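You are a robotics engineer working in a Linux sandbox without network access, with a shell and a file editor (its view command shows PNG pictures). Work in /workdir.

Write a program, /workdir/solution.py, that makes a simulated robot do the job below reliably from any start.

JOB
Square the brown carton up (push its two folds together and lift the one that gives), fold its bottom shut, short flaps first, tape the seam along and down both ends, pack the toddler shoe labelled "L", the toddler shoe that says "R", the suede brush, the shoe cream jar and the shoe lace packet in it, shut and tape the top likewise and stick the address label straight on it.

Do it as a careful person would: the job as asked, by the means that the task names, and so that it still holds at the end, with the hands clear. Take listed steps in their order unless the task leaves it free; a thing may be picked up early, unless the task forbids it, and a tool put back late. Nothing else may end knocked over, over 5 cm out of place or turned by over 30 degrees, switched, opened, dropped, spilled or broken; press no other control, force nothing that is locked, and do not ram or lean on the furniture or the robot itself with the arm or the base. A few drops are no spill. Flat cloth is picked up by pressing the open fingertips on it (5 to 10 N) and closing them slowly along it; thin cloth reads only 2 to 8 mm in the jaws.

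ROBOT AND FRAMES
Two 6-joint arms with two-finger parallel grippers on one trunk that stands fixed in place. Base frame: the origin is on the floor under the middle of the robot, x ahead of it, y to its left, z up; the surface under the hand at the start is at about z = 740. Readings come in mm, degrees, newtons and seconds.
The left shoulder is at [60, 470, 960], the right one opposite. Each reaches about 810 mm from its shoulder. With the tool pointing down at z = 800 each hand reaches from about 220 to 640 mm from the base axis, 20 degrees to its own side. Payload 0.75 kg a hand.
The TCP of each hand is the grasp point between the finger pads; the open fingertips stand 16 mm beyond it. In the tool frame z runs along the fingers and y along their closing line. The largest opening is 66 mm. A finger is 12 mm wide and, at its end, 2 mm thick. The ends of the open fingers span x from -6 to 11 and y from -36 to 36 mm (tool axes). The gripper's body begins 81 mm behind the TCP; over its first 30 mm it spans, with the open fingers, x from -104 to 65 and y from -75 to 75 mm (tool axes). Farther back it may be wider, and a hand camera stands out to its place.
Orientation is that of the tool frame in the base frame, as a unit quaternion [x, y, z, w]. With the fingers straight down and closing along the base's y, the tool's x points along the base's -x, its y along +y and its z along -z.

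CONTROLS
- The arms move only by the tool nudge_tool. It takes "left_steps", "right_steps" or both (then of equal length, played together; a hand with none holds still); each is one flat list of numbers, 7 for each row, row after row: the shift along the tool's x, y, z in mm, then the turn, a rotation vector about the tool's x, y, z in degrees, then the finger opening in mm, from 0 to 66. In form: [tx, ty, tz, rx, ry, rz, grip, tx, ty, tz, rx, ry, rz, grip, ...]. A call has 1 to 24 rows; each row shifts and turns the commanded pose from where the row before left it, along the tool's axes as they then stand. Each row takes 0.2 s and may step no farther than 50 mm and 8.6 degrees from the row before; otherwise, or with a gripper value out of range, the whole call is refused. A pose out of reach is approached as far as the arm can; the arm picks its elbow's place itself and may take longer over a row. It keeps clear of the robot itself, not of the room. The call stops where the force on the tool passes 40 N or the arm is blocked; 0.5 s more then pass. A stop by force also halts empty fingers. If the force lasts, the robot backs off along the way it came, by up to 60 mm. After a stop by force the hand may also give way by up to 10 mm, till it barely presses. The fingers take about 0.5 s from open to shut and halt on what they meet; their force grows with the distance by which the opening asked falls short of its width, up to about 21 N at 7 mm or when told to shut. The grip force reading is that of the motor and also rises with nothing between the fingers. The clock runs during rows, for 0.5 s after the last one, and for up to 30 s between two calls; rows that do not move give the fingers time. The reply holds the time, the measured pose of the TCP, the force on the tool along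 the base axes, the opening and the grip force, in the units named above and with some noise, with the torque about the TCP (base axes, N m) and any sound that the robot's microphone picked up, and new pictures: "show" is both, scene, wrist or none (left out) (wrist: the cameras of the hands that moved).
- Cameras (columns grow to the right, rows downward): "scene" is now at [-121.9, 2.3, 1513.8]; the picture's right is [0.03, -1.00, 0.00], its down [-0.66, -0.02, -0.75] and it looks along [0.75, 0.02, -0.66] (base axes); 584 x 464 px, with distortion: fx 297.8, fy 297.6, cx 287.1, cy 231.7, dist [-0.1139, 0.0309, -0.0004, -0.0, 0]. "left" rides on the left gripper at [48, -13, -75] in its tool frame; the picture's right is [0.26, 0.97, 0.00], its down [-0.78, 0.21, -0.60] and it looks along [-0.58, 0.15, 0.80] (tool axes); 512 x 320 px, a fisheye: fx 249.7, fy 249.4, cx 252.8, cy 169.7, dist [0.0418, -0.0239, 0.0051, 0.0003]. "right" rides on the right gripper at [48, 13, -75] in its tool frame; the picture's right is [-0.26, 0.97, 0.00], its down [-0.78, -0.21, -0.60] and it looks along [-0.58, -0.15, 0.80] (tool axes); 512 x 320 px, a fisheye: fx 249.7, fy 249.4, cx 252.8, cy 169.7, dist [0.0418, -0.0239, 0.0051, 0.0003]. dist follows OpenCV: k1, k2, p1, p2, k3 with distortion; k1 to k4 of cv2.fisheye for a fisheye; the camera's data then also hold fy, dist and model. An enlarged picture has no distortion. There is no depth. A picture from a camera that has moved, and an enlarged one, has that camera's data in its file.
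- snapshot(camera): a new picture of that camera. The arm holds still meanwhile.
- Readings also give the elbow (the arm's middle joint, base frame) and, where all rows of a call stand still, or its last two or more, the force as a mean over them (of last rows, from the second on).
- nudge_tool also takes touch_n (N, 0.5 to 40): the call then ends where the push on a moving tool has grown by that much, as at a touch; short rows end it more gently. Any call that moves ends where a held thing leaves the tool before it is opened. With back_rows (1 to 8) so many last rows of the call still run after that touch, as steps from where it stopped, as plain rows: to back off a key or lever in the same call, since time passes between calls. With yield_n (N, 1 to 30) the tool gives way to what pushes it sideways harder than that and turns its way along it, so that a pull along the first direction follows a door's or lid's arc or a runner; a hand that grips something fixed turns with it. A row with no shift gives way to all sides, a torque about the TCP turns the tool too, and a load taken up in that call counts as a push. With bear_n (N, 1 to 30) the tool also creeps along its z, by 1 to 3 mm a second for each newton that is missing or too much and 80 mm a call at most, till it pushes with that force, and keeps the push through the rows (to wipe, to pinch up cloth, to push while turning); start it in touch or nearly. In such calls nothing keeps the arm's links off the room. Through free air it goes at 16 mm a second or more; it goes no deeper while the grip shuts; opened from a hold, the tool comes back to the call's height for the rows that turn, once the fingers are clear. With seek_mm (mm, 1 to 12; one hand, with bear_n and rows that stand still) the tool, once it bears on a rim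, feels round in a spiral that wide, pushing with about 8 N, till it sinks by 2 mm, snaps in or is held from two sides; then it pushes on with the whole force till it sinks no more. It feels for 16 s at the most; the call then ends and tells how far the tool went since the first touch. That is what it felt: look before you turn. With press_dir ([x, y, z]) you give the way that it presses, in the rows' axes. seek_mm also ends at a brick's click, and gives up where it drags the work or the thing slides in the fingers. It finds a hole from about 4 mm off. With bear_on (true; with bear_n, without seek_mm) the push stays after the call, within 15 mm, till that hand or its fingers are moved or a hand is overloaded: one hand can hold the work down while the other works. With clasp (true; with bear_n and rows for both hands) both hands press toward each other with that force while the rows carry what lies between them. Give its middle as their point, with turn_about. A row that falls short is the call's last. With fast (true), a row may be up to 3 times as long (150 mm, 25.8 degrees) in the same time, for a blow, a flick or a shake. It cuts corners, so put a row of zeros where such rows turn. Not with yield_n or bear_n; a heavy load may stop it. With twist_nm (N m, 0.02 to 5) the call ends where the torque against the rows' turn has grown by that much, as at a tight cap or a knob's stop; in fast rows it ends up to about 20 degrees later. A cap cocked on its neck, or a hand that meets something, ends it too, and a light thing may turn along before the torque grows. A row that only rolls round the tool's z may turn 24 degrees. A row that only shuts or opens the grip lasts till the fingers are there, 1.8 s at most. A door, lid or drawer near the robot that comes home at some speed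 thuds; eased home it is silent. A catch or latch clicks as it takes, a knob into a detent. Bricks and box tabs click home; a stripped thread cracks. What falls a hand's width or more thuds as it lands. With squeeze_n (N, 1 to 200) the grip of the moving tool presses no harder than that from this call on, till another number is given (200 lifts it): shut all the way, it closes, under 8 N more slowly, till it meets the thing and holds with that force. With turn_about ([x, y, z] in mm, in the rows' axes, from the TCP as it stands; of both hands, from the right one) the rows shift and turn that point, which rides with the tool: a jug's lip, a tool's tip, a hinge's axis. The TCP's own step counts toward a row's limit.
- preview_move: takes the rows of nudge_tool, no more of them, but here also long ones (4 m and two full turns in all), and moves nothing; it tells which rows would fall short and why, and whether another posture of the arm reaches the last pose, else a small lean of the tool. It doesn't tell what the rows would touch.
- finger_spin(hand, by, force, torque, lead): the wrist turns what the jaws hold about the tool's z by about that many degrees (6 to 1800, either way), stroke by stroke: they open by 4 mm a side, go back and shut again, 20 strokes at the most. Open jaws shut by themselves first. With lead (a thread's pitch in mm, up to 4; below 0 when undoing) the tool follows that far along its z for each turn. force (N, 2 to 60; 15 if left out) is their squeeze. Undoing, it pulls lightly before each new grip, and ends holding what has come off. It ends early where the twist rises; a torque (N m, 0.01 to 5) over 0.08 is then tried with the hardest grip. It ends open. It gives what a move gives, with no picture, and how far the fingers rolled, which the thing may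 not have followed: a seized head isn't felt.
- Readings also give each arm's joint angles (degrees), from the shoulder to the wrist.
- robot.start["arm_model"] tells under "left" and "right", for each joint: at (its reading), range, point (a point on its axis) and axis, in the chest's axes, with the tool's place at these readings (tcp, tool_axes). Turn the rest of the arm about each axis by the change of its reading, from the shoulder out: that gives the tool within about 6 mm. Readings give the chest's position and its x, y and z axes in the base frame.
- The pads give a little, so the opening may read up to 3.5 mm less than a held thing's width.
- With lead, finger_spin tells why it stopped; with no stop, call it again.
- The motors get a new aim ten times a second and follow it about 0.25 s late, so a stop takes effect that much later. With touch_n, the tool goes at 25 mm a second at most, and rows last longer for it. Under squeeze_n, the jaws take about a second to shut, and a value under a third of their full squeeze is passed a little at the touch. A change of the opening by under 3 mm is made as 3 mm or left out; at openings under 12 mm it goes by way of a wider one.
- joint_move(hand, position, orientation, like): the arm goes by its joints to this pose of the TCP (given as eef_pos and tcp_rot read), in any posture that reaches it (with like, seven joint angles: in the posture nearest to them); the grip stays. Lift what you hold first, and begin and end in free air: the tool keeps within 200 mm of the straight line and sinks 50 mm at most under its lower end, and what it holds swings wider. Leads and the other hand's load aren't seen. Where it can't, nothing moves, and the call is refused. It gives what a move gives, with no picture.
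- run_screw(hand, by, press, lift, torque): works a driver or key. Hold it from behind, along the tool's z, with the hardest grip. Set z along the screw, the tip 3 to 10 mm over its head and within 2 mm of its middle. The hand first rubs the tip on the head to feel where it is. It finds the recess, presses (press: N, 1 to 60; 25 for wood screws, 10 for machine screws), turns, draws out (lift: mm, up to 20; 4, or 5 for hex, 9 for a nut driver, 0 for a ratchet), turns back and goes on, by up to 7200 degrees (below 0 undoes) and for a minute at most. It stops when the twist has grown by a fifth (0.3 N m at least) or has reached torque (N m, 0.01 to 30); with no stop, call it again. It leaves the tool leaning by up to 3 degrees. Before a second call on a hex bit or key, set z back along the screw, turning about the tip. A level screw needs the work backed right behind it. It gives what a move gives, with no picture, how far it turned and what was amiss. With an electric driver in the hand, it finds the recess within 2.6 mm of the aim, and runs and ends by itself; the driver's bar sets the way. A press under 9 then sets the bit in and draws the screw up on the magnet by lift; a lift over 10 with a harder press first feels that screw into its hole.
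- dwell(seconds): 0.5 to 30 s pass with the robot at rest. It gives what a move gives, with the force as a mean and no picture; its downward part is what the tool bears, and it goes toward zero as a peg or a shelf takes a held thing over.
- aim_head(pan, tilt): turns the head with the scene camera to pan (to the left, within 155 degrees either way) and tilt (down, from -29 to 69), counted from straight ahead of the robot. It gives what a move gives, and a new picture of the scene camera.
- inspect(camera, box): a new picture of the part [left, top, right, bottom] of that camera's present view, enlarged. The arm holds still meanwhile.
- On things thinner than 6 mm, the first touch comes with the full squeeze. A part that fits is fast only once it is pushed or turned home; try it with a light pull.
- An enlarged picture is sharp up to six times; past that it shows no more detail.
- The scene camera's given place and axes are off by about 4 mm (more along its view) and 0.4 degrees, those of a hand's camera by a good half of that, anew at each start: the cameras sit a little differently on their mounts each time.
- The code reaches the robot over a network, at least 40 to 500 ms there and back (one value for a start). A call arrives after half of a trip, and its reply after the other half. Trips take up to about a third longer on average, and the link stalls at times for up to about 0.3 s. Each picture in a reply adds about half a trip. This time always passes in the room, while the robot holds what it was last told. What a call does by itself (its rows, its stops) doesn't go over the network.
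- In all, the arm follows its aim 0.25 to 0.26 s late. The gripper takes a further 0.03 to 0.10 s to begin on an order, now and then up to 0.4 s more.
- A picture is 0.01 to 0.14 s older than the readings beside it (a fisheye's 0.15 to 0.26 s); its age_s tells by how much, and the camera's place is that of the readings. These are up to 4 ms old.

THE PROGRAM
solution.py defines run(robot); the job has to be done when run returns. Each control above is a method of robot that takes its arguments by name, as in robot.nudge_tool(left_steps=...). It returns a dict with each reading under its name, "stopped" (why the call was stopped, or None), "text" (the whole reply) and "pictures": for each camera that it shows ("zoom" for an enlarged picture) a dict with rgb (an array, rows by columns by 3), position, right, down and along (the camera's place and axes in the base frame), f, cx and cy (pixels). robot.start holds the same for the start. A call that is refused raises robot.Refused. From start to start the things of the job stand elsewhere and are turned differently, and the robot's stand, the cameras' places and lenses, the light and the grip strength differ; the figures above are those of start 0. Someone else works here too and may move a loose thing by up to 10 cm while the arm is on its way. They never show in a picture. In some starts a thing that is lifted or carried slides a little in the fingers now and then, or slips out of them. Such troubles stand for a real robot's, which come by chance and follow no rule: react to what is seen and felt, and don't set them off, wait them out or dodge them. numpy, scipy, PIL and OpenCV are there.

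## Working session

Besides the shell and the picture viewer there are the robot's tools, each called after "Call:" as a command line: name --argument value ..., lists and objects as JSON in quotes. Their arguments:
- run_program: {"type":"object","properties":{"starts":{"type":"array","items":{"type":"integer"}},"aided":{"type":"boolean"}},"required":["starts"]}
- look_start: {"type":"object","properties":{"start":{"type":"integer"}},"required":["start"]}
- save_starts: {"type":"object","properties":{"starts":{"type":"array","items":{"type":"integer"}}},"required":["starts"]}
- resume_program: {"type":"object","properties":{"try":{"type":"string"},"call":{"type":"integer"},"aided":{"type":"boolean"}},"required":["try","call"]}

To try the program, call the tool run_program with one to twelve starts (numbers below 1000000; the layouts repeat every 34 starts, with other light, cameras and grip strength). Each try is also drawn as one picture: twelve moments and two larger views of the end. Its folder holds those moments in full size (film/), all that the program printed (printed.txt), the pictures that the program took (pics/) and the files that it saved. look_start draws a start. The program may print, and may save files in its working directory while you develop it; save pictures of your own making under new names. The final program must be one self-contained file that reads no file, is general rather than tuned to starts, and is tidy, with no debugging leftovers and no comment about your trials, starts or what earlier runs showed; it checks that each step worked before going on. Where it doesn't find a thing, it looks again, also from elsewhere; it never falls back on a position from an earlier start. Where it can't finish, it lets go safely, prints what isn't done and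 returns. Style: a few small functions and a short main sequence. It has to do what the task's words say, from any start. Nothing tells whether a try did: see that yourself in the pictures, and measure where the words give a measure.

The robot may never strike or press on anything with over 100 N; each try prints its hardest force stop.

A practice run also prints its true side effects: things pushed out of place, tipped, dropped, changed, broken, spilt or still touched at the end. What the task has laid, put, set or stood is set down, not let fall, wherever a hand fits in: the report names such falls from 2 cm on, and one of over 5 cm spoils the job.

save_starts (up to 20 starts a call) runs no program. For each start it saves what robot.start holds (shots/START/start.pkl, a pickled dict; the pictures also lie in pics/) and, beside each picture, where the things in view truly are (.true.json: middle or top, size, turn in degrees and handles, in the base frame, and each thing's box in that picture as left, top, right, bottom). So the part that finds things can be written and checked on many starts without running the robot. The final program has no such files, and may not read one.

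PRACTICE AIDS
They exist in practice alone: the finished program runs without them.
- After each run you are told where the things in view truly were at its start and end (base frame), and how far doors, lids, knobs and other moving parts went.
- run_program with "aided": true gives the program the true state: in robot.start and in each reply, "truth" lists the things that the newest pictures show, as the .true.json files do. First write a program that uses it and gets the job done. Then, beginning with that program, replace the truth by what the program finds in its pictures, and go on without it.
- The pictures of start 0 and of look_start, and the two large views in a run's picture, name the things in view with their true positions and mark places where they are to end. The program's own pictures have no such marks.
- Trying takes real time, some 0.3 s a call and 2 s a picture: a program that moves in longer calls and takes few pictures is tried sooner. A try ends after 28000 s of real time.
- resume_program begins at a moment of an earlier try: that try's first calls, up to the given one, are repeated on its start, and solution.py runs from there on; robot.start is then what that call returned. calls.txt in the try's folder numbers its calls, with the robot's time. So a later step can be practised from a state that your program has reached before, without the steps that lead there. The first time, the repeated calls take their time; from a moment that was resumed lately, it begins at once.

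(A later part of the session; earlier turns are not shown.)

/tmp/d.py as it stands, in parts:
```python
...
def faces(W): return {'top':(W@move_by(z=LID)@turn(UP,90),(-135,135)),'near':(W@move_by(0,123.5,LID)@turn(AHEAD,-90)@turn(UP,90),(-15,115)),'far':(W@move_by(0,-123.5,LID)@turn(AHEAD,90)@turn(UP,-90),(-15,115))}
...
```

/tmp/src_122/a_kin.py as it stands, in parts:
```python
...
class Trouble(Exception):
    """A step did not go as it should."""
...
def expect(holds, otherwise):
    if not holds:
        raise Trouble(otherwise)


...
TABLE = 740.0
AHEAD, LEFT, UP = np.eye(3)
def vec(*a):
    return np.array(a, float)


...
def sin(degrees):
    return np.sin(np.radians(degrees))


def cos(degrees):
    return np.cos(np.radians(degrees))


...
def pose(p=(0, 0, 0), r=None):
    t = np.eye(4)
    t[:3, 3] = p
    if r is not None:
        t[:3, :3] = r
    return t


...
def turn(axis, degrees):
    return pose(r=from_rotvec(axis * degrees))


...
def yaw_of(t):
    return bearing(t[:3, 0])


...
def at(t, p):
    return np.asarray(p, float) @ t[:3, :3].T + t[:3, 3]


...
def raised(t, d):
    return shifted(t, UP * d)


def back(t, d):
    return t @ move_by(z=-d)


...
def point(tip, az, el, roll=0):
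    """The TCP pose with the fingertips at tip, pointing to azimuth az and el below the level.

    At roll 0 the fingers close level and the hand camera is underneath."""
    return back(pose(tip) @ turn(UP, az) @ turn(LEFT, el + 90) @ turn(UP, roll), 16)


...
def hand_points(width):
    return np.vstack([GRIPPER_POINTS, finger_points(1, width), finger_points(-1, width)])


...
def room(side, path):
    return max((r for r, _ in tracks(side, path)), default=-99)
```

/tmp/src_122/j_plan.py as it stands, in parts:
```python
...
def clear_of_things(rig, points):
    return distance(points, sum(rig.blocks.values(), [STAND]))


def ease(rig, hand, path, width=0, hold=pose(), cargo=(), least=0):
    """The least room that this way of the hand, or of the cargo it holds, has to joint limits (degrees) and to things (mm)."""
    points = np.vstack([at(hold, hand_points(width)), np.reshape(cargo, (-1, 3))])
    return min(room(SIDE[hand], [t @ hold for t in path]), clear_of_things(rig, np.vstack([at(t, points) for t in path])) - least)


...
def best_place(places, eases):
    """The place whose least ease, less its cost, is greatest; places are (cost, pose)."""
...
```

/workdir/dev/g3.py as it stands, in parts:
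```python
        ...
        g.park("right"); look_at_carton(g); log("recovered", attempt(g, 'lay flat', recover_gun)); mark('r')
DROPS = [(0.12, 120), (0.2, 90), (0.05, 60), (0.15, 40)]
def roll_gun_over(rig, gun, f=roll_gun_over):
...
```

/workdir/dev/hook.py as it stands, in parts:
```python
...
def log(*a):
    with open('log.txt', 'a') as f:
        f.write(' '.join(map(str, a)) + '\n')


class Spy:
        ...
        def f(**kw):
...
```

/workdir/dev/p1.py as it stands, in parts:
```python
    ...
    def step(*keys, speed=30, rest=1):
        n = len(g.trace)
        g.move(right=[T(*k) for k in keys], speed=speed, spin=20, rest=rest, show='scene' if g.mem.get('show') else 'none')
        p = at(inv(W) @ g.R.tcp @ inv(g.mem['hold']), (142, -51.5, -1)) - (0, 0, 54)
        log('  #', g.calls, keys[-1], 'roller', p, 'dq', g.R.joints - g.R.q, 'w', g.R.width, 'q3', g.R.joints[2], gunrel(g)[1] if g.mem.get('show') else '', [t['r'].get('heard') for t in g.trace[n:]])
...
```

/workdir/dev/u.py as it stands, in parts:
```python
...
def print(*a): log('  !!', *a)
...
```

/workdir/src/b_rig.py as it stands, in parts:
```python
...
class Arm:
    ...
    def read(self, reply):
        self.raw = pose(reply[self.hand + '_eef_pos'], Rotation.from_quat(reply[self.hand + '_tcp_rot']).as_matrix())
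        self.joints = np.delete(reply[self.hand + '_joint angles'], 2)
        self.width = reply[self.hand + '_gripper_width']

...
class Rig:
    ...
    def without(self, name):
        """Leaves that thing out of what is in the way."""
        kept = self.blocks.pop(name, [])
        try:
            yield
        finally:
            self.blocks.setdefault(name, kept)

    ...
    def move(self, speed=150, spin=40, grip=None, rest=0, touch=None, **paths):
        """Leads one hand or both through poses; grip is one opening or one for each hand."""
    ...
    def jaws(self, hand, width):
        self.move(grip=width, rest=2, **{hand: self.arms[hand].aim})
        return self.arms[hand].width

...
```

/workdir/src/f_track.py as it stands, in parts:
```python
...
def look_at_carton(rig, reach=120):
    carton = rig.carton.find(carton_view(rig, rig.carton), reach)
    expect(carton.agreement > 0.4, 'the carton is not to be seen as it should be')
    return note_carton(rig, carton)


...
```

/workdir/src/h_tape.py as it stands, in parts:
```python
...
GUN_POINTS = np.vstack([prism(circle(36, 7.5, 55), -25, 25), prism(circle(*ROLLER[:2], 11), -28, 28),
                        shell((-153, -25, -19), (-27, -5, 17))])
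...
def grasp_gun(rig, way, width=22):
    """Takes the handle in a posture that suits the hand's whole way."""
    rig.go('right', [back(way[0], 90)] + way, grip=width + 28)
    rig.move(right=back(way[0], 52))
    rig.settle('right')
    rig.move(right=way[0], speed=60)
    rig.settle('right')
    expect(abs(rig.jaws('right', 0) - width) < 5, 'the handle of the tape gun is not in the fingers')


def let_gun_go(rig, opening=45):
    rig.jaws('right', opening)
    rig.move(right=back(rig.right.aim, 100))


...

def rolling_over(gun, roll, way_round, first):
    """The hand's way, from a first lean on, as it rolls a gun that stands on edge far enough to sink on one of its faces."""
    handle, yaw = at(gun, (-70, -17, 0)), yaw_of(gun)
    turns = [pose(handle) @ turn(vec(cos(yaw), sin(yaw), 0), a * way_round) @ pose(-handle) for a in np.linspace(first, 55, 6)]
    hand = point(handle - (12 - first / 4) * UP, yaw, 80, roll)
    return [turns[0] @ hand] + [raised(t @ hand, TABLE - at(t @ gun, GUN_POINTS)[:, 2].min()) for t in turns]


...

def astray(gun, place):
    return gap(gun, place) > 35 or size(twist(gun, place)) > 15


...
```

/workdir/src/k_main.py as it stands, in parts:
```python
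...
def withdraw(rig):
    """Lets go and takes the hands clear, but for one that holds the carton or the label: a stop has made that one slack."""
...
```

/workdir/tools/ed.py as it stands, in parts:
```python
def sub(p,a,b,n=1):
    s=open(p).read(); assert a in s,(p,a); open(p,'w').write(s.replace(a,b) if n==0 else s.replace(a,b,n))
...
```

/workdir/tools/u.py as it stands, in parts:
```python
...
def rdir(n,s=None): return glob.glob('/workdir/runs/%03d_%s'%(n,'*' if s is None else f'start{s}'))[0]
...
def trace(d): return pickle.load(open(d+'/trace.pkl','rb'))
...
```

```bash
cd /workdir; cut -c1-170 runs/135*/log.txt | head -150
```

```text
   n ['look_closely'] gun (506 -314 6) moved 0 err [-0.1  2.2  0.8]
  !! The tape gun has slipped out of the fingers.
   ~ [0 -1 -1 1]
   f ['_run_code', 'look_at_carton'] a 0.88 (375 -16 64) moved 0 err [1.2 3.2 0.1] [90 90 90 90] sh -3.0
   fallen [ 364. -291.  789.] 1 z 0.0 y -0.9 sure 0.42
   GUN  208 [364.0, -293.0, 787.0] 1.0 90
   fallen [ 364. -292.  789.] 2 z 0.0 y -0.9 sure 0.31
   GUN  214 [364.0, -293.0, 787.0] 1.0 90
     way 0 1 0 room 8 clear 17
     way 0 1 18 room 8 clear 17
     way 0 1 36 room 25 clear 17
     way 0 -1 0 room 17 clear -23
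     way 0 -1 18 room 30 clear -25
     way 0 -1 36 room 29 clear -22
     way 180 1 0 room -100 clear -11
     way 180 1 18 room 8 clear -14
     way 180 1 36 room 25 clear -16
     way 180 -1 0 room 17 clear -12
     way 180 -1 18 room 30 clear -14
     way 180 -1 36 room 29 clear -16
   > roll_gun_over (363 -292 2)
  !! Trouble while trying to lay flat: the handle of the tape gun is not in the fingers
   #223 STOP ['attempt', 'withdraw', 'let_go', 'move'] stopped in row 2 (right hand): the force on the tool passed its limit at 40 N (the readings are from after the stop
   f ['_run_code', 'look_at_carton'] a 0.88 (375 -16 64) moved 0 err [1.1 3.2 0.1] [90 90 90 90] sh -3.0
   fallen [ 375. -264.  789.] -2 z 0.0 y -0.9 sure 0.44
   GUN  231 [374.0, -266.0, 788.0] -2.0 90
   fallen [ 374. -265.  789.] -1 z 0.0 y -0.9 sure 0.33
   GUN  233 [374.0, -266.0, 788.0] -2.0 90
     way 0 1 0 room 8 clear 22
     way 0 1 18 room 6 clear 22
     way 0 1 36 room 23 clear 22
     way 0 -1 0 room 21 clear -41
     way 0 -1 18 room 23 clear -40
     way 0 -1 36 room 22 clear -37
     way 180 1 0 room -99 clear -11
     way 180 1 18 room 6 clear -14
     way 180 1 36 room 23 clear -16
     way 180 -1 0 room 21 clear -30
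     way 180 -1 18 room 23 clear -34
     way 180 -1 36 room 22 clear -37
   > roll_gun_over (374 -264 -1)
  !! Trouble while trying to lay flat: the handle of the tape gun is not in the fingers
   #241 STOP ['attempt', 'withdraw', 'let_go', 'move'] stopped in row 2 (right hand): the force on the tool passed its limit at 40 N (the readings are from after the stop
   f ['_run_code', 'look_at_carton'] a 0.88 (375 -16 64) moved 0 err [1.1 3.2 0.2] [90 90 90 90] sh -3.0
   fallen [ 387. -239.  789.] -6 z 0.0 y -0.9 sure 0.43
   GUN  249 [386.0, -240.0, 789.0] -7.0 90
   fallen [ 386. -238.  789.] -6 z 0.0 y -0.9 sure 0.32
   GUN  251 [386.0, -240.0, 789.0] -7.0 90
     way 0 1 0 room 4 clear 22
     way 0 1 18 room 5 clear 24
     way 0 1 36 room 18 clear 26
     way 0 -1 0 room 15 clear -75
     way 0 -1 18 room 14 clear -78
     way 0 -1 36 room 13 clear -77
     way 180 1 0 room -98 clear -11
     way 180 1 18 room 5 clear -12
     way 180 1 36 room 18 clear -12
     way 180 -1 0 room 15 clear -75
     way 180 -1 18 room 14 clear -78
     way 180 -1 36 room 13 clear -77
   > roll_gun_over (386 -238 -6)
  !! Trouble while trying to lay flat: the handle of the tape gun is not in the fingers
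   #260 STOP ['attempt', 'withdraw', 'let_go', 'move'] stopped in row 3 (right hand): the force on the tool changed by as much as was asked; the commanded pose now lies o
   f ['_run_code', 'look_at_carton'] a 0.88 (375 -16 64) moved 0 err [1.1 3.2 0.2] [90 90 90 90] sh -3.0
   fallen [ 388. -238.  789.] -14 z 0.0 y -0.9 sure 0.39
   GUN  268 [387.0, -239.0, 789.0] -14.0 90
   fallen [ 387. -237.  789.] -14 z 0.0 y -0.9 sure 0.31
   GUN  270 [387.0, -239.0, 789.0] -14.0 90
     way 0 1 0 room -11 clear 14
     way 0 1 18 room 1 clear 15
     way 0 1 36 room 12 clear 16
     way 0 -1 0 room 7 clear -87
     way 0 -1 18 room 6 clear -85
     way 0 -1 36 room 5 clear -82
     way 180 1 0 room -100 clear -11
     way 180 1 18 room -3 clear -14
     way 180 1 36 room 12 clear -16
     way 180 -1 0 room 7 clear -87
     way 180 -1 18 room 6 clear -85
     way 180 -1 36 room 5 clear -82
   > roll_gun_over (386 -237 -14)
  !! Trouble while trying to lay flat: the handle of the tape gun is not in the fingers
   #277 STOP ['attempt', 'withdraw', 'let_go', 'move'] stopped in row 3 (right hand): the force on the tool changed by as much as was asked; the commanded pose now lies o
   f ['_run_code', 'look_at_carton'] a 0.88 (375 -16 64) moved 0 err [1.1 3.1 0.2] [90 90 90 90] sh -2.9
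   fallen [ 390. -235.  789.] -21 z 0.0 y -0.9 sure 0.35
   GUN  285 [389.0, -237.0, 789.0] -22.0 90
   fallen [ 389. -235.  789.] -22 z 0.0 y -0.9 sure 0.32
   GUN  287 [389.0, -237.0, 789.0] -22.0 90
     way 0 1 0 room -81 clear 6
     way 0 1 18 room -43 clear 5
     way 0 1 36 room 3 clear 3
     way 0 -1 0 room -3 clear -91
     way 0 -1 18 room -5 clear -92
     way 0 -1 36 room -7 clear -93
     way 180 1 0 room -101 clear -11
     way 180 1 18 room -101 clear -14
     way 180 1 36 room 3 clear -16
     way 180 -1 0 room -3 clear -91
     way 180 -1 18 room -5 clear -92
     way 180 -1 36 room -7 clear -93
   > roll_gun_over (389 -235 -22)
  !! Trouble while trying to lay flat: the handle of the tape gun is not in the fingers
   #294 STOP ['attempt', 'withdraw', 'let_go', 'move'] stopped in row 3 (right hand): the force on the tool changed by as much as was asked; the commanded pose now lies o
recovered False
== r call 299 t 530.5 real 140 cpu 10
   fallen [ 394. -231.  789.] -28 z 0.0 y -0.9 sure 0.36
   GUN  301 [392.0, -233.0, 789.0] -29.0 90
   fallen [ 393. -231.  789.] -28 z 0.0 y -0.9 sure 0.27
   GUN  303 [392.0, -233.0, 789.0] -29.0 90
     way 0 1 0 room -49 clear -4
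     way 0 1 18 room -28 clear -6
     way 0 1 36 room -3 clear -4
     way 0 -1 0 room -99 clear -87
     way 0 -1 18 room -99 clear -90
     way 0 -1 36 room -99 clear -93
     way 180 1 0 room -49 clear -11
     way 180 1 18 room -28 clear -14
     way 180 1 36 room -3 clear -15
     way 180 -1 0 room -99 clear -87
     way 180 -1 18 room -99 clear -90
     way 180 -1 36 room -99 clear -93
   > roll_gun_over (392 -231 -28)
  !! Trouble while trying to drop: the handle of the tape gun is not in the fingers
   #311 STOP ['attempt', 'withdraw', 'let_go', 'move'] stopped in row 3 (right hand): the force on the tool changed by as much as was asked; the commanded pose now lies o
   f ['_run_code', 'look_at_carton'] a 0.88 (375 -16 64) moved 0 err [1.1 3.  0.2] [90 90 90 90] sh -2.9
   fallen [ 397. -229.  789.] -33 z 0.0 y -0.9 sure 0.40
   GUN  319 [395.0, -230.0, 789.0] -34.0 90
   fallen [ 395. -228.  789.] -34 z 0.0 y -0.9 sure 0.28
   GUN  321 [395.0, -230.0, 789.0] -34.0 90
     way 0 1 0 room -17 clear -9
     way 0 1 18 room 4 clear -6
     way 0 1 36 room 2 clear -4
     way 0 -1 0 room -99 clear -89
     way 0 -1 18 room -99 clear -89
     way 0 -1 36 room -99 clear -87
     way 180 1 0 room -17 clear -9
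     way 180 1 18 room -2 clear -8
     way 180 1 36 room -2 clear -10
     way 180 -1 0 room -99 clear -89
     way 180 -1 18 room -99 clear -89
     way 180 -1 36 room -99 clear -87
   > roll_gun_over (395 -228 -34)
   ~ 
   fallen [ 380. -263.  768.] -54 z 1.0 y 0.0 sure 0.16
   GUN  333 [378.0, -263.0, 769.0] -54.0 0
   fallen [ 377. -261.  768.] -53 z 1.0 y 0.0 sure 0.23
   GUN  335 [378.0, -263.0, 769.0] -54.0 0
  !n ['recover_gun'] gun (377 -261 -53) moved 139 err [-1.6  0.4  0.8]
   > shift_gun (377 -261 -53) (506 -314 6)
   ~ 
```

```bash
cd /workdir; cut -c1-170 runs/135*/log.txt | tail -n +151 | grep -v '     way' | head -120; python3 tools/tv.py 135 3422 214 224 2>&1 | cut -c1-220 | head -30
```

```text
  !n ['shift_gun'] gun (506 -314 6) moved 139 err [-0.3  0.2  0.8]
   n ['look_closely'] gun (506 -312 6) moved 2 err [-0.3  2.3  1. ]
   n ['look_closely'] gun (506 -312 6) moved 0 err [-0.4  2.5  1. ]
  !! The tape gun has slipped out of the fingers.
   f ['_run_code', 'look_at_carton'] a 0.88 (375 -16 64) moved 0 err [0.2 2.8 0.2] [90 90 90 90] sh -2.9
   fallen [ 384. -193.  789.] -40 z 0.0 y -0.9 sure 0.31
   GUN  362 [384.0, -195.0, 789.0] -41.0 90
   fallen [ 384. -194.  789.] -40 z 0.0 y -0.9 sure 0.44
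   GUN  364 [384.0, -195.0, 789.0] -41.0 90
   > roll_gun_over (384 -193 -40)
  !! Trouble while trying to lay flat: the handle of the tape gun is not in the fingers
   #377 STOP ['attempt', 'withdraw', 'let_go', 'move'] stopped in row 3 (right hand): the force on the tool changed by as much as was asked; the commanded pose now lies o
   f ['_run_code', 'look_at_carton'] a 0.88 (377 -13 64) moved 3 err [0.6 3.  0.7] [90 90 90 90] sh -2.9
   fallen [ 389. -193.  789.] -46 z 0.0 y -0.9 sure 0.32
   GUN  386 [388.0, -195.0, 789.0] -46.0 90
   fallen [ 388. -194.  789.] -47 z 0.0 y -0.9 sure 0.36
   GUN  388 [388.0, -195.0, 789.0] -46.0 90
   > roll_gun_over (387 -193 -47)
  !! Trouble while trying to lay flat: the handle of the tape gun is not in the fingers
   #398 STOP ['attempt', 'withdraw', 'let_go', 'move'] stopped in row 3 (right hand): the force on the tool changed by as much as was asked; the commanded pose now lies o
  !f ['_run_code', 'look_at_carton'] a 0.83 (387 -3 62) moved 14 err [0.5 3.7 0.5] [90 90 90 90] sh -3.1
   fallen [ 391. -191.  789.] -51 z 0.0 y -0.9 sure 0.31
   GUN  406 [391.0, -193.0, 789.0] -51.0 90
   fallen [ 391. -192.  789.] -51 z 0.0 y -0.9 sure 0.38
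   GUN  408 [391.0, -193.0, 789.0] -51.0 90
   > roll_gun_over (391 -191 -51)
  !! Trouble while trying to lay flat: the handle of the tape gun is not in the fingers
   #418 STOP ['attempt', 'withdraw', 'let_go', 'move'] stopped in row 3 (right hand): the force on the tool changed by as much as was asked; the commanded pose now lies o
  !f ['_run_code', 'look_at_carton'] a 0.83 (396 6 60) moved 13 err [ 0.9  2.7 -0. ] [90 90 90 90] sh -3.1
   fallen [ 394. -188.  789.] -55 z 0.0 y -0.9 sure 0.30
   GUN  427 [393.0, -190.0, 789.0] -56.0 90
   fallen [ 394. -189.  789.] -56 z 0.0 y -0.9 sure 0.41
   GUN  429 [393.0, -190.0, 789.0] -56.0 90
   > roll_gun_over (393 -188 -56)
  !! Trouble while trying to lay flat: the handle of the tape gun is not in the fingers
   #441 STOP ['attempt', 'withdraw', 'let_go', 'move'] stopped in row 3 (right hand): the force on the tool changed by as much as was asked; the commanded pose now lies o
  !f ['_run_code', 'look_at_carton'] a 0.82 (406 17 59) moved 14 err [ 0.5  2.7 -0. ] [90 90 90 90] sh -3.1
   fallen [ 400. -185.  782.] -67 z 0.0 y -0.8 sure 0.24
   GUN  450 [395.0, -187.0, 789.0] -61.0 90
   fallen [ 396. -186.  789.] -61 z 0.0 y -0.9 sure 0.38
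   GUN  452 [395.0, -187.0, 789.0] -61.0 90
   > roll_gun_over (395 -186 -61)
  !! Trouble while trying to lay flat: the handle of the tape gun is not in the fingers
   #466 STOP ['attempt', 'withdraw', 'let_go', 'move'] stopped in row 3 (right hand): the force on the tool changed by as much as was asked; the commanded pose now lies o
recovered False
== r call 472 t 792.2 real 364 cpu 25
   fallen [ 399. -183.  789.] -66 z 0.0 y -0.9 sure 0.29
   GUN  474 [398.0, -184.0, 789.0] -66.0 90
   fallen [ 399. -183.  789.] -66 z 0.0 y -0.9 sure 0.38
   GUN  476 [398.0, -184.0, 789.0] -66.0 90
   > roll_gun_over (398 -183 -66)
  !! Trouble while trying to drop: the handle of the tape gun is not in the fingers
   #488 STOP ['attempt', 'withdraw', 'let_go', 'move'] stopped in row 3 (right hand): the force on the tool changed by as much as was asked; the commanded pose now lies o
  !f ['_run_code', 'look_at_carton'] a 0.83 (425 37 59) moved 27 err [ 0.8  2.4 -0.5] [90 90 90 90] sh -3.1
   fallen [ 402. -180.  789.] -71 z 0.0 y -0.9 sure 0.30
   GUN  497 [401.0, -181.0, 789.0] -71.0 90
   fallen [ 401. -180.  789.] -70 z 0.0 y -0.9 sure 0.37
   GUN  499 [401.0, -181.0, 789.0] -71.0 90
   > roll_gun_over (401 -180 -70)
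   ~ [0 -2 -1 1]
   fallen [ 365. -196.  768.] -87 z 1.0 y 0.0 sure 0.38
   GUN  517 [364.0, -196.0, 769.0] -87.0 0
   fallen [ 363. -195.  768.] -86 z 1.0 y 0.0 sure 0.23
   GUN  519 [364.0, -196.0, 769.0] -87.0 0
  !n ['recover_gun'] gun (362 -195 -86) moved 185 err [-1.1 -1.2  0.9]
   > shift_gun (362 -195 -86) (506 -312 6)
   ~ 
  !n ['shift_gun'] gun (506 -312 6) moved 185 err [ 4.9 -4.1 -0. ]
   n ['look_closely'] gun (500 -306 7) moved 8 err [-0.5  2.2  0.7]
   n ['look_closely'] gun (500 -307 7) moved 0 err [-0.4  2.   0.8]
  !! The tape gun has slipped out of the fingers.
   ~ [1 -2 -1 1]
  !f ['_run_code', 'look_at_carton'] a 0.84 (433 49 60) moved 13 err [1.  3.8 0.7] [90 90 90 90] sh -2.6
   fallen [ 426. -382.  768.] 23 z 1.0 y 0.0 sure 0.34
   GUN  552 [424.0, -382.0, 769.0] 22.0 0
   fallen [ 424. -379.  768.] 24 z 1.0 y 0.0 sure 0.19
   GUN  554 [424.0, -382.0, 769.0] 22.0 0
  !n ['recover_gun'] gun (423 -379 24) moved 105 err [0.9 2.4 1.7]
   > shift_gun (423 -379 24) (500 -307 7)
   ~ 
  !n ['shift_gun'] gun (500 -307 7) moved 105 err [0.5 0.9 0.8]
   n ['look_closely'] gun (498 -305 7) moved 1 err [-0.9  2.1  1. ]
recovered True
== r call 563 t 944.9 real 501 cpu 33
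   n ['look_closely'] gun (498 -305 7) moved 0 err [-1.   2.1  0.9]
  !! The tape gun has slipped out of the fingers.
   f ['_run_code', 'look_at_carton'] a 0.78 (433 49 60) moved 0 err [1.1 3.4 0.6] [90 90 90 90] sh -2.6
   fallen [ 318. -290.  782.] 1 z 0.0 y -0.8 sure 0.22
   GUN  583 [317.0, -292.0, 781.0] 1.0 90
   fallen [ 317. -290.  782.] 1 z 0.0 y -0.8 sure 0.29
   GUN  585 [317.0, -292.0, 781.0] 1.0 90
   > roll_gun_over (316 -289 1)
  !! Trouble while trying to lay flat: there is no room for the hand at the fallen tape gun
   f ['_run_code', 'look_at_carton'] a 0.78 (433 49 60) moved 0 err [1.1 3.4 0.6] [90 90 90 90] sh -2.6
   fallen [ 318. -290.  782.] 1 z 0.0 y -0.8 sure 0.22
   GUN  592 [317.0, -292.0, 781.0] 1.0 90
   fallen [ 317. -290.  782.] 1 z 0.0 y -0.8 sure 0.28
   GUN  594 [317.0, -292.0, 781.0] 1.0 90
   > roll_gun_over (316 -289 1)
  !! Trouble while trying to lay flat: there is no room for the hand at the fallen tape gun
   f ['_run_code', 'look_at_carton'] a 0.80 (433 49 60) moved 0 err [1.1 3.5 0.6] [90 90 90 90] sh -2.7
   fallen [ 318. -290.  782.] 1 z 0.0 y -0.8 sure 0.22
   GUN  601 [317.0, -292.0, 781.0] 1.0 90
   fallen [ 317. -290.  782.] 1 z 0.0 y -0.8 sure 0.28
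   GUN  603 [317.0, -292.0, 781.0] 1.0 90
   > roll_gun_over (316 -289 1)
  !! Trouble while trying to lay flat: there is no room for the hand at the fallen tape gun
   f ['_run_code', 'look_at_carton'] a 0.79 (433 49 60) moved 0 err [1.1 3.5 0.5] [90 90 90 90] sh -2.7
   fallen [ 318. -290.  782.] 1 z 0.0 y -0.8 sure 0.22
   GUN  610 [317.0, -292.0, 781.0] 1.0 90
   fallen [ 317. -290.  782.] 1 z 0.0 y -0.8 sure 0.28
   GUN  612 [317.0, -292.0, 781.0] 1.0 90
   > roll_gun_over (316 -289 1)
  !! Trouble while trying to lay flat: there is no room for the hand at the fallen tape gun
   f ['_run_code', 'look_at_carton'] a 0.79 (433 49 60) moved 0 err [1.1 3.4 0.6] [90 90 90 90] sh -2.6
   fallen [ 318. -290.  782.] 1 z 0.0 y -0.8 sure 0.22
   GUN  619 [317.0, -292.0, 781.0] 1.0 90
   fallen [ 317. -290.  782.] 1 z 0.0 y -0.8 sure 0.28
   GUN  621 [317.0, -292.0, 781.0] 1.0 90
   > roll_gun_over (316 -289 1)
214 nudge _for_fallen/dev_f/snap |l [472 174 1059] off [-3 2 14] F [1 0 -1] q3 63 q5 -93 |r [374 -353 956] off [0 0 -2] F [-1 -1 1] q3 126 q5 46 Fb=90 Kb=90 Lb=90 Lw=88 Rb=90 [336, -95, 876] y-26 t90  
215 joint ver/grasp_gun/go/swing |r [276 -355 861] off [0 -1 -1] F [1 0 4] q3 153 q5 43   
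216 nudge oll_gun_over/grasp_gun |r [282 -333 831] off [0 -2 -1] F [0 0 3] q3 153 q5 36   
217 nudge _over/grasp_gun/settle   
218 nudge _over/grasp_gun/settle   
219 nudge oll_gun_over/grasp_gun |r [290 -302 789] off [1 0 0] F [-4 -2 3] q3 151 q5 32   
220 nudge un_over/grasp_gun/jaws   
221 joint withdraw/park/go/swing |l [613 402 1272] off [0 0 1] F [10 -2 0] q3 89 q5 -4   
222 joint withdraw/park/go/swing |l [297 490 1075] off [-1 0 2] F [6 0 4] q3 115 q5 85   
223 nudge ttempt/withdraw/let_go |l [297 490 1075] off [-2 0 2] F [-1 -1 -1] q3 115 q5 85 |r [291 -299 784] off [4 8 13] F [-1 0 2] q3 150 q5 35   stopped in row 2 (right hand): the force on the tool passed its limit at 
224 nudge withdraw/let_go/jaws |r [295 -292 797] off [2 0 -1] F [-2 -1 0] q3 150 q5 34   
```

View /workdir/runs/135_start3422/film.png

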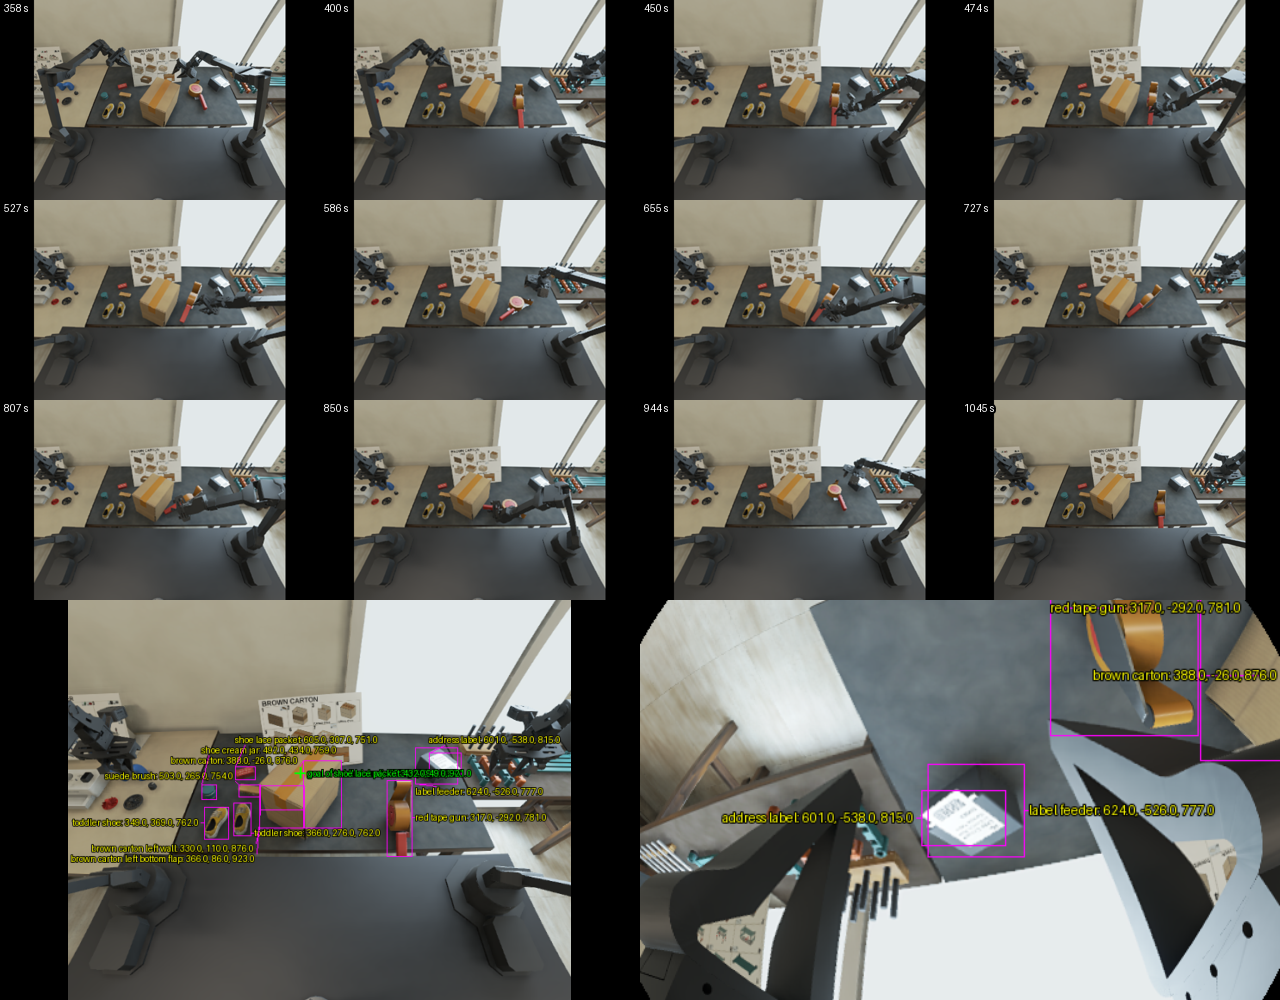

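```bash
cd /workdir; grep -n 'way ' runs/135*/log.txt | tail -12; python3 - <<'E'
import pickle,glob
d=glob.glob('runs/135*')[0]
import os; print(os.listdir(d))
E
sed -n 1,25p tools/tv.py
```

```text
402:     way 0 1 0 room 8 clear -15
403:     way 0 1 18 room -2 clear -16
404:     way 0 1 36 room 14 clear -15
405:     way 0 -1 0 room 11 clear -16
406:     way 0 -1 18 room 28 clear -15
407:     way 0 -1 36 room 28 clear -15
408:     way 180 1 0 room -109 clear -15
409:     way 180 1 18 room -2 clear -15
410:     way 180 1 36 room 14 clear -15
411:     way 180 -1 0 room 11 clear -16
412:     way 180 -1 18 room 28 clear -16
413:     way 180 -1 36 room 28 clear -15
['log.txt', 'film', 'trace.pkl', 'calls.txt', 'solution.py', 'printed.txt', 'pics', 'film.png', 'states.pkl']
"""tv.py run start from to: calls with each moved hand's offset from its aim (calibrated-free), joint deviation and the truth"""
exec(open('/workdir/tools/u.py').read())
d=rdir(int(sys.argv[1]),sys.argv[2]); T=trace(d); a,b=map(int,sys.argv[3:5]); last=None
def fl(tr):
    o=[]
    for t in tr:
        if 'carton' in t['name'] and 'inside' not in t['name']:
            n=t['name'][13:].replace(' flap','').replace('back','K').replace('front','F').replace('left','L').replace('right','R').replace(' bottom','b').replace(' top','t').replace(' wall','w')
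            if 'now' not in t: o.append('%s y%.0f t%s'%([int(x) for x in t['centre']],t['yaw'],t['tilt']))
            elif abs(t['now'])>=1 and n not in('Kw','Rw'): o.append('%s=%.0f'%(n,t['now']))
    return ' '.join(sorted(o))
for e in T:
    if a<=e['n']<=b:
        s='%d %s %s'%(e['n'],e['name'][:5],'/'.join(x for x in e['at'] if x not in('move','dev_main') and not x.startswith('st_'))[-22:]); r=e['r']
        for h,side in SIDE.items():
            if h+'_eef_pos' in r and (last is None or e['n']==a or size(e['q'][h]-last['q'][h])>1e-6 or r['stopped']):
                q=np.delete(r[h+'_joint angles'],2); off=(arm_frames(side,q)[-1]-arm_frames(side,e['q'][h])[-1])[:3,3]
                s+=' |%s %s off %s F %s q3 %d q5 %d'%(h[0],e['aim'][h][:3,3].astype(int),off.round().astype(int),np.round(r[h+'_contact_force']).astype(int),q[2],q[4])
        print(s.replace('[ ','[').replace('  ',' ').replace('  ',' '),fl(r.get('truth',[])) if e['pics'] else '',r.get('heard') or '',(r.get('stopped') or '')[:90])
    last=e
```

```bash
cd /workdir; python3 - <<'E'
exec(open('/workdir/tools/u.py').read())
T=trace(rdir(135,'3422'))
for e in T:
    if 'roll_gun_over' in e['at'] and 'jaws' in e['at'] or ('roll_gun_over' in e['at'] and e['at'][-2:]==['roll_gun_over','move']): print(e['n'], e['at'][-2:], e['r']['right_gripper_width'], e['r']['right_eef_pos'])
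E
grep -n "def distance" -A14 src/*.py; grep -n "def jaws" -A10 src/b_rig.py
```

```text
220 ['jaws', 'move'] 20.7 [294.4, -302.0, 793.0]
239 ['jaws', 'move'] 22.8 [304.4, -268.1, 795.5]
257 ['jaws', 'move'] 41.9 [313.9, -237.4, 792.2]
274 ['jaws', 'move'] 41.9 [316.1, -225.8, 791.8]
291 ['jaws', 'move'] 42.3 [320.6, -214.0, 791.3]
308 ['jaws', 'move'] 42.1 [326.9, -202.4, 789.8]
328 ['jaws', 'move'] 37.5 [335.1, -188.6, 787.7]
329 ['roll_gun_over', 'move'] 34.5 [332.1, -197.2, 786.4]
374 ['jaws', 'move'] 42.1 [326.4, -152.2, 790.5]
395 ['jaws', 'move'] 42.6 [334.4, -146.1, 789.9]
415 ['jaws', 'move'] 42.6 [339.4, -139.1, 789.7]
438 ['jaws', 'move'] 42.6 [347.2, -132.2, 789.9]
463 ['jaws', 'move'] 42.3 [355.1, -126.4, 791.1]
485 ['jaws', 'move'] 42.6 [361.9, -119.3, 789.8]
510 ['jaws', 'move'] 37.5 [375.7, -112.3, 787.4]
511 ['roll_gun_over', 'move'] 35.0 [369.5, -116.7, 784.5]
src/a_kin.py:159:def distance(points, boxes):
src/a_kin.py-160-    """The least distance of any of the points from any of the boxes, below zero inside one."""
src/a_kin.py-161-    frames, halves = map(np.array, zip(*boxes))
src/a_kin.py-162-    d = np.abs((points - frames[:, None, :3, 3]) @ frames[:, :3, :3]) - halves[:, None]
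src/a_kin.py-163-    return float((np.linalg.norm(np.maximum(d, 0), axis=2) + np.minimum(d.max(2), 0)).min())
src/a_kin.py-164-
src/a_kin.py-165-
src/a_kin.py-166-# ---------------------------------------------------------------- the arms' build
src/a_kin.py-167-
src/a_kin.py-168-SIDE = {'left': 1, 'right': -1}
src/a_kin.py-169-UPPER, FORE, HAND, BEND = 305.9, 300.0, 200.0, 11.31
src/a_kin.py-170-LIMITS = np.array([[-175, -104, 2, -175, -105, -175], [175, 70, 178, 175, 126, 175]], float)
src/a_kin.py-171-GRIPPER = [((-22, -75, -108), (22, 75, -81)), ((20, -26, -100), (65, 26, -70)), ((-105, -23, -150), (-20, 23, -98)),
src/a_kin.py-172-           ((-30, -32, -225), (30, 32, -108))]
src/a_kin.py-173-GRIPPER_POINTS = np.vstack([shell(*part) for part in GRIPPER])
193:    def jaws(self, hand, width):
194-        self.move(grip=width, rest=2, **{hand: self.arms[hand].aim})
195-        return self.arms[hand].width
196-
197-    def swing(self, hand, q):
198-        """Moves the arm by its joints; if the robot refuses that, the hand is led along the same way."""
199-        arm = self.arms[hand]
200-        try:
201-            with tentatively(arm):
202-                arm.q, arm.trim, arm.drag = q, np.zeros(6), np.sign(np.round(q - arm.joints))
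203-                arm.sent = arm.lead(arm.placed(q))
```

```bash
cd /workdir/src; cat > /tmp/e1.py <<'E'
exec(open('/workdir/tools/ed.py').read())
s=open('h_tape.py').read()
a=s.index('def rolling_over('); b=s.index('def astray(')
s=s[:a]+'''def rolling_over(gun, roll, way_round, first, depth):
    """The hand's way, from a first lean on, as it rolls a gun that stands on edge far enough to sink on one of its faces."""
    handle, yaw = at(gun, (-70, -17, 0)), yaw_of(gun)
    angles = np.linspace(first, 55 + first / 3, 6) * way_round
    turns = [pose(handle) @ turn(vec(cos(yaw), sin(yaw), 0), a) @ pose(-handle) for a in angles]
    hand = point(handle - depth * UP, yaw, 80, roll)
    return [turns[0] @ hand] + [raised(t @ hand, TABLE - at(t @ gun, GUN_POINTS)[:, 2].min()) for t in turns]


def roll_gun_over(rig, gun):
    """Rolls it on its plate, or if there is no room for that on its other face."""
    eases = lambda way: [ease(rig, 'right', [back(way[0], 90)] + way + [back(way[-1], 100)], 66)]
    ways = [(12 * (way_round * gun[2, 1] > 0) + first / 2.5 - depth / 3, rolling_over(gun, roll, way_round, first, depth))
            for roll, way_round, first, depth in product((0, 180), (1, -1), (0, 15, 30), (12, 1))]
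    with rig.without('gun'):
        way = best_place(ways, eases)
        expect(min(eases(way)) > -8, 'there is no room for the hand at the fallen tape gun')
    grasp_gun(rig, way, 38)
    rig.move(right=way, speed=60, spin=25, rest=1)
    let_gun_go(rig, 66)


'''+s[b:]
open('h_tape.py','w').write(s)
sub('h_tape.py', "abs(rig.jaws('right', 0) - width) < 5,", "abs(rig.jaws('right', 0) - width) < 0.23 * width,")
E
python3 /tmp/e1.py; cd ..; python3 - <<'E'
s=open('dev/g3.py').read()
s=s[:s.index('DROPS = [')]+'''DROPS = [(0.2, 90), (0.15, 40)]
def roll_gun_over(rig, gun, f=roll_gun_over):
    with rig.without('gun'):
        out = []
        for roll_, wr, first, depth in product((0,), (1,), (0, 15, 30), (12, 1)):
            way = rolling_over(gun, roll_, wr, first, depth); way = [back(way[0], 90)] + way + [back(way[-1], 100)]
            out.append('%d/%d: %.0f %.0f' % (first, depth, room(-1, way), clear_of_things(rig, np.vstack([at(t, hand_points(66)) for t in way]))))
        log('     ways', ' | '.join(out))
    return f(rig, gun)
def attempt(rig, what, step):
    for rig.fails in range(2):
        try:
            if rig.fails: look_at_carton(rig)
            step(rig); return True
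        except Trouble as trouble:
            print(f'Trouble while trying to {what}: {trouble}', rig.right.width); withdraw(rig)
    raise Trouble('given up')
'''
open('dev/g3.py','w').write(s)
E
python3 tools/mk.py u.py,g3.py 123_3422 tape1
```

```text
123_start3422 call 190
```

Call:
resume_program --try "123_start3422" --call 190 --aided true

```text
start 3422: the program ran to its end; ended at 487 s after 70 calls; force stops 0; side effects: none; picture: runs/136_start3422/film.png
truly, at the start (base frame, mm): brown carton middle [406.0, 71.0, 742.0], turned -89.0 degrees; toddler shoe middle [349.0, 369.0, 762.0], turned -9.0 degrees; brown carton inside top [362.0, 70.0, 828.0], turned -89.0 degrees; toddler shoe middle [366.0, 276.0, 762.0], turned 0.0 degrees; suede brush middle [504.0, 261.0, 754.0], turned -102.0 degrees; shoe cream jar middle [492.0, 434.0, 759.0], turned 140.0 degrees; shoe lace packet middle [605.0, 307.0, 751.0], turned 111.0 degrees; address label middle [601.0, -538.0, 815.0], turned -60.0 degrees; brown carton back bottom flap middle [316.0, -101.0, 752.0], turned to 0.0 degrees (shut 90.0, open 0.0); brown carton back wall middle [410.0, -99.0, 752.0], turned to 178.0 degrees (shut 90.0, open 0.0); brown carton front bottom flap middle [313.0, 69.0, 742.0], turned to 0.0 degrees (shut 90.0, open 0.0); brown carton left bottom flap middle [316.0, 104.0, 749.0], turned to 0.0 degrees (shut 90.0, open 0.0); brown carton left wall middle [406.0, 106.0, 749.0], turned to 2.0 degrees (shut 90.0, open 0.0); brown carton back top flap middle [504.0, -97.0, 752.0], turned to 0.0 degrees (shut 90.0, open 0.0); brown carton left top flap middle [496.0, 108.0, 749.0], turned to 0.0 degrees (shut 90.0, open 0.0); brown carton front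 top flap middle [500.0, 73.0, 742.0], turned to 0.0 degrees (shut 90.0, open 0.0)
truly, at the end (base frame, mm): brown carton middle [336.0, -95.0, 876.0], turned -26.0 degrees; toddler shoe middle [349.0, 369.0, 762.0], turned -9.0 degrees; brown carton inside top [374.0, -17.0, 921.0], turned -26.0 degrees; toddler shoe middle [366.0, 276.0, 762.0], turned 0.0 degrees; suede brush middle [503.0, 265.0, 754.0], turned -103.0 degrees; shoe cream jar middle [492.0, 434.0, 759.0], turned 140.0 degrees; shoe lace packet middle [605.0, 307.0, 751.0], turned 111.0 degrees; address label middle [601.0, -538.0, 815.0], turned -60.0 degrees; red tape gun middle [369.0, -172.0, 789.0], turned -37.0 degrees; label feeder middle [624.0, -526.0, 777.0], turned -60.0 degrees
truly, parts that move: brown carton back bottom flap turns from 90 (shut) to 0 (open) degrees: 0 at the start, 0 to 90.3 on the way, 90.3 at the end; brown carton back wall turns from 90 (shut) to 0 (open) degrees: 178 at the start, 92.3 to 178 on the way, 92.3 at the end; brown carton front bottom flap turns from 90 (shut) to 0 (open) degrees: 0 at the start, 0 to 90.2 on the way, 90.2 at the end; brown carton left bottom flap turns from 90 (shut) to 0 (open) degrees: 0 at the start, 0 to 90 on the way, 90 at the end; brown carton left wall turns from 90 (shut) to 0 (open) degrees: 2 at the start, 2 to 87.7 on the way, 87.7 at the end; brown carton back top flap turns from 90 (shut) to 0 (open) degrees: 0 at the start, 0 to 1.3 on the way, 1.3 at the end; brown carton left top flap turns from 90 (shut) to 0 (open) degrees: 0 at the start, 0 to 0 on the way, 0 at the end; brown carton front top flap turns from 90 (shut) to 0 (open) degrees: 0 at the start, 0 to 1.2 on the way, 1.2 at the end
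```

```bash
cd /workdir; cut -c1-170 runs/136*/log.txt | head -150
```

```text
   n ['look_closely'] gun (506 -314 6) moved 0 err [-0.3  2.2  0.8]
  !! The tape gun has slipped out of the fingers.
  !! Trouble while trying to drop: the tape gun has slid toward the fingertips 44.9
   f ['_run_code', 'look_at_carton'] a 0.91 (375 -16 64) moved 0 err [1.1 3.2 0.2] [90 90 90 90] sh -2.8
   fallen [ 318. -263.  768.] -71 z 1.0 y 0.0 sure 0.26
   GUN  211 [316.0, -262.0, 769.0] -72.0 0
   fallen [ 315. -261.  768.] -70 z 1.0 y 0.0 sure 0.18
   GUN  213 [316.0, -262.0, 769.0] -72.0 0
  !n ['recover_gun'] gun (315 -260 -70) moved 198 err [-1.5 -0.5  1.8]
   > shift_gun (315 -260 -70) (506 -314 6)
   ~ [6 -15 -5 0]
  !n ['shift_gun'] gun (506 -314 6) moved 198 err [0.6 1.1 0.8]
   n ['look_closely'] gun (505 -313 6) moved 1 err [-0.5  2.5  1.1]
   n ['look_closely'] gun (505 -313 6) moved 0 err [-0.5  2.4  1.1]
  !! The tape gun has slipped out of the fingers.
   f ['_run_code', 'look_at_carton'] a 0.89 (375 -16 64) moved 0 err [1.  3.5 0.3] [90 90 90 90] sh -3.0
   fallen [ 361. -164.  789.] -35 z 0.0 y -0.9 sure 0.19
   GUN  245 [369.0, -172.0, 789.0] -37.0 90
   fallen [ 369. -171.  789.] -37 z 0.0 y -0.9 sure 0.40
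   GUN  247 [369.0, -172.0, 789.0] -37.0 90
     ways 0/12: 6 -47 | 0/1: 6 -47 | 15/12: 9 -24 | 15/1: 9 -21 | 30/12: 9 -15 | 30/1: 9 -16
   > roll_gun_over (369 -170 -37)
  !! Trouble while trying to lay flat: there is no room for the hand at the fallen tape gun 66.0
   f ['_run_code', 'look_at_carton'] a 0.89 (375 -16 64) moved 0 err [1.  3.5 0.3] [90 90 90 90] sh -2.9
   fallen [ 361. -163.  789.] -36 z 0.0 y -0.9 sure 0.20
   GUN  254 [369.0, -172.0, 789.0] -37.0 90
   fallen [ 369. -171.  789.] -37 z 0.0 y -0.9 sure 0.38
   GUN  256 [369.0, -172.0, 789.0] -37.0 90
     ways 0/12: 6 -47 | 0/1: 6 -47 | 15/12: 9 -24 | 15/1: 9 -21 | 30/12: 9 -15 | 30/1: 9 -16
   > roll_gun_over (369 -171 -37)
  !! Trouble while trying to lay flat: there is no room for the hand at the fallen tape gun 66.0
FAIL Trouble('given up') [('dev_main', 2558), ('attempt', 2575)]
== end call 260 t 487.3 real 129 cpu 5
```

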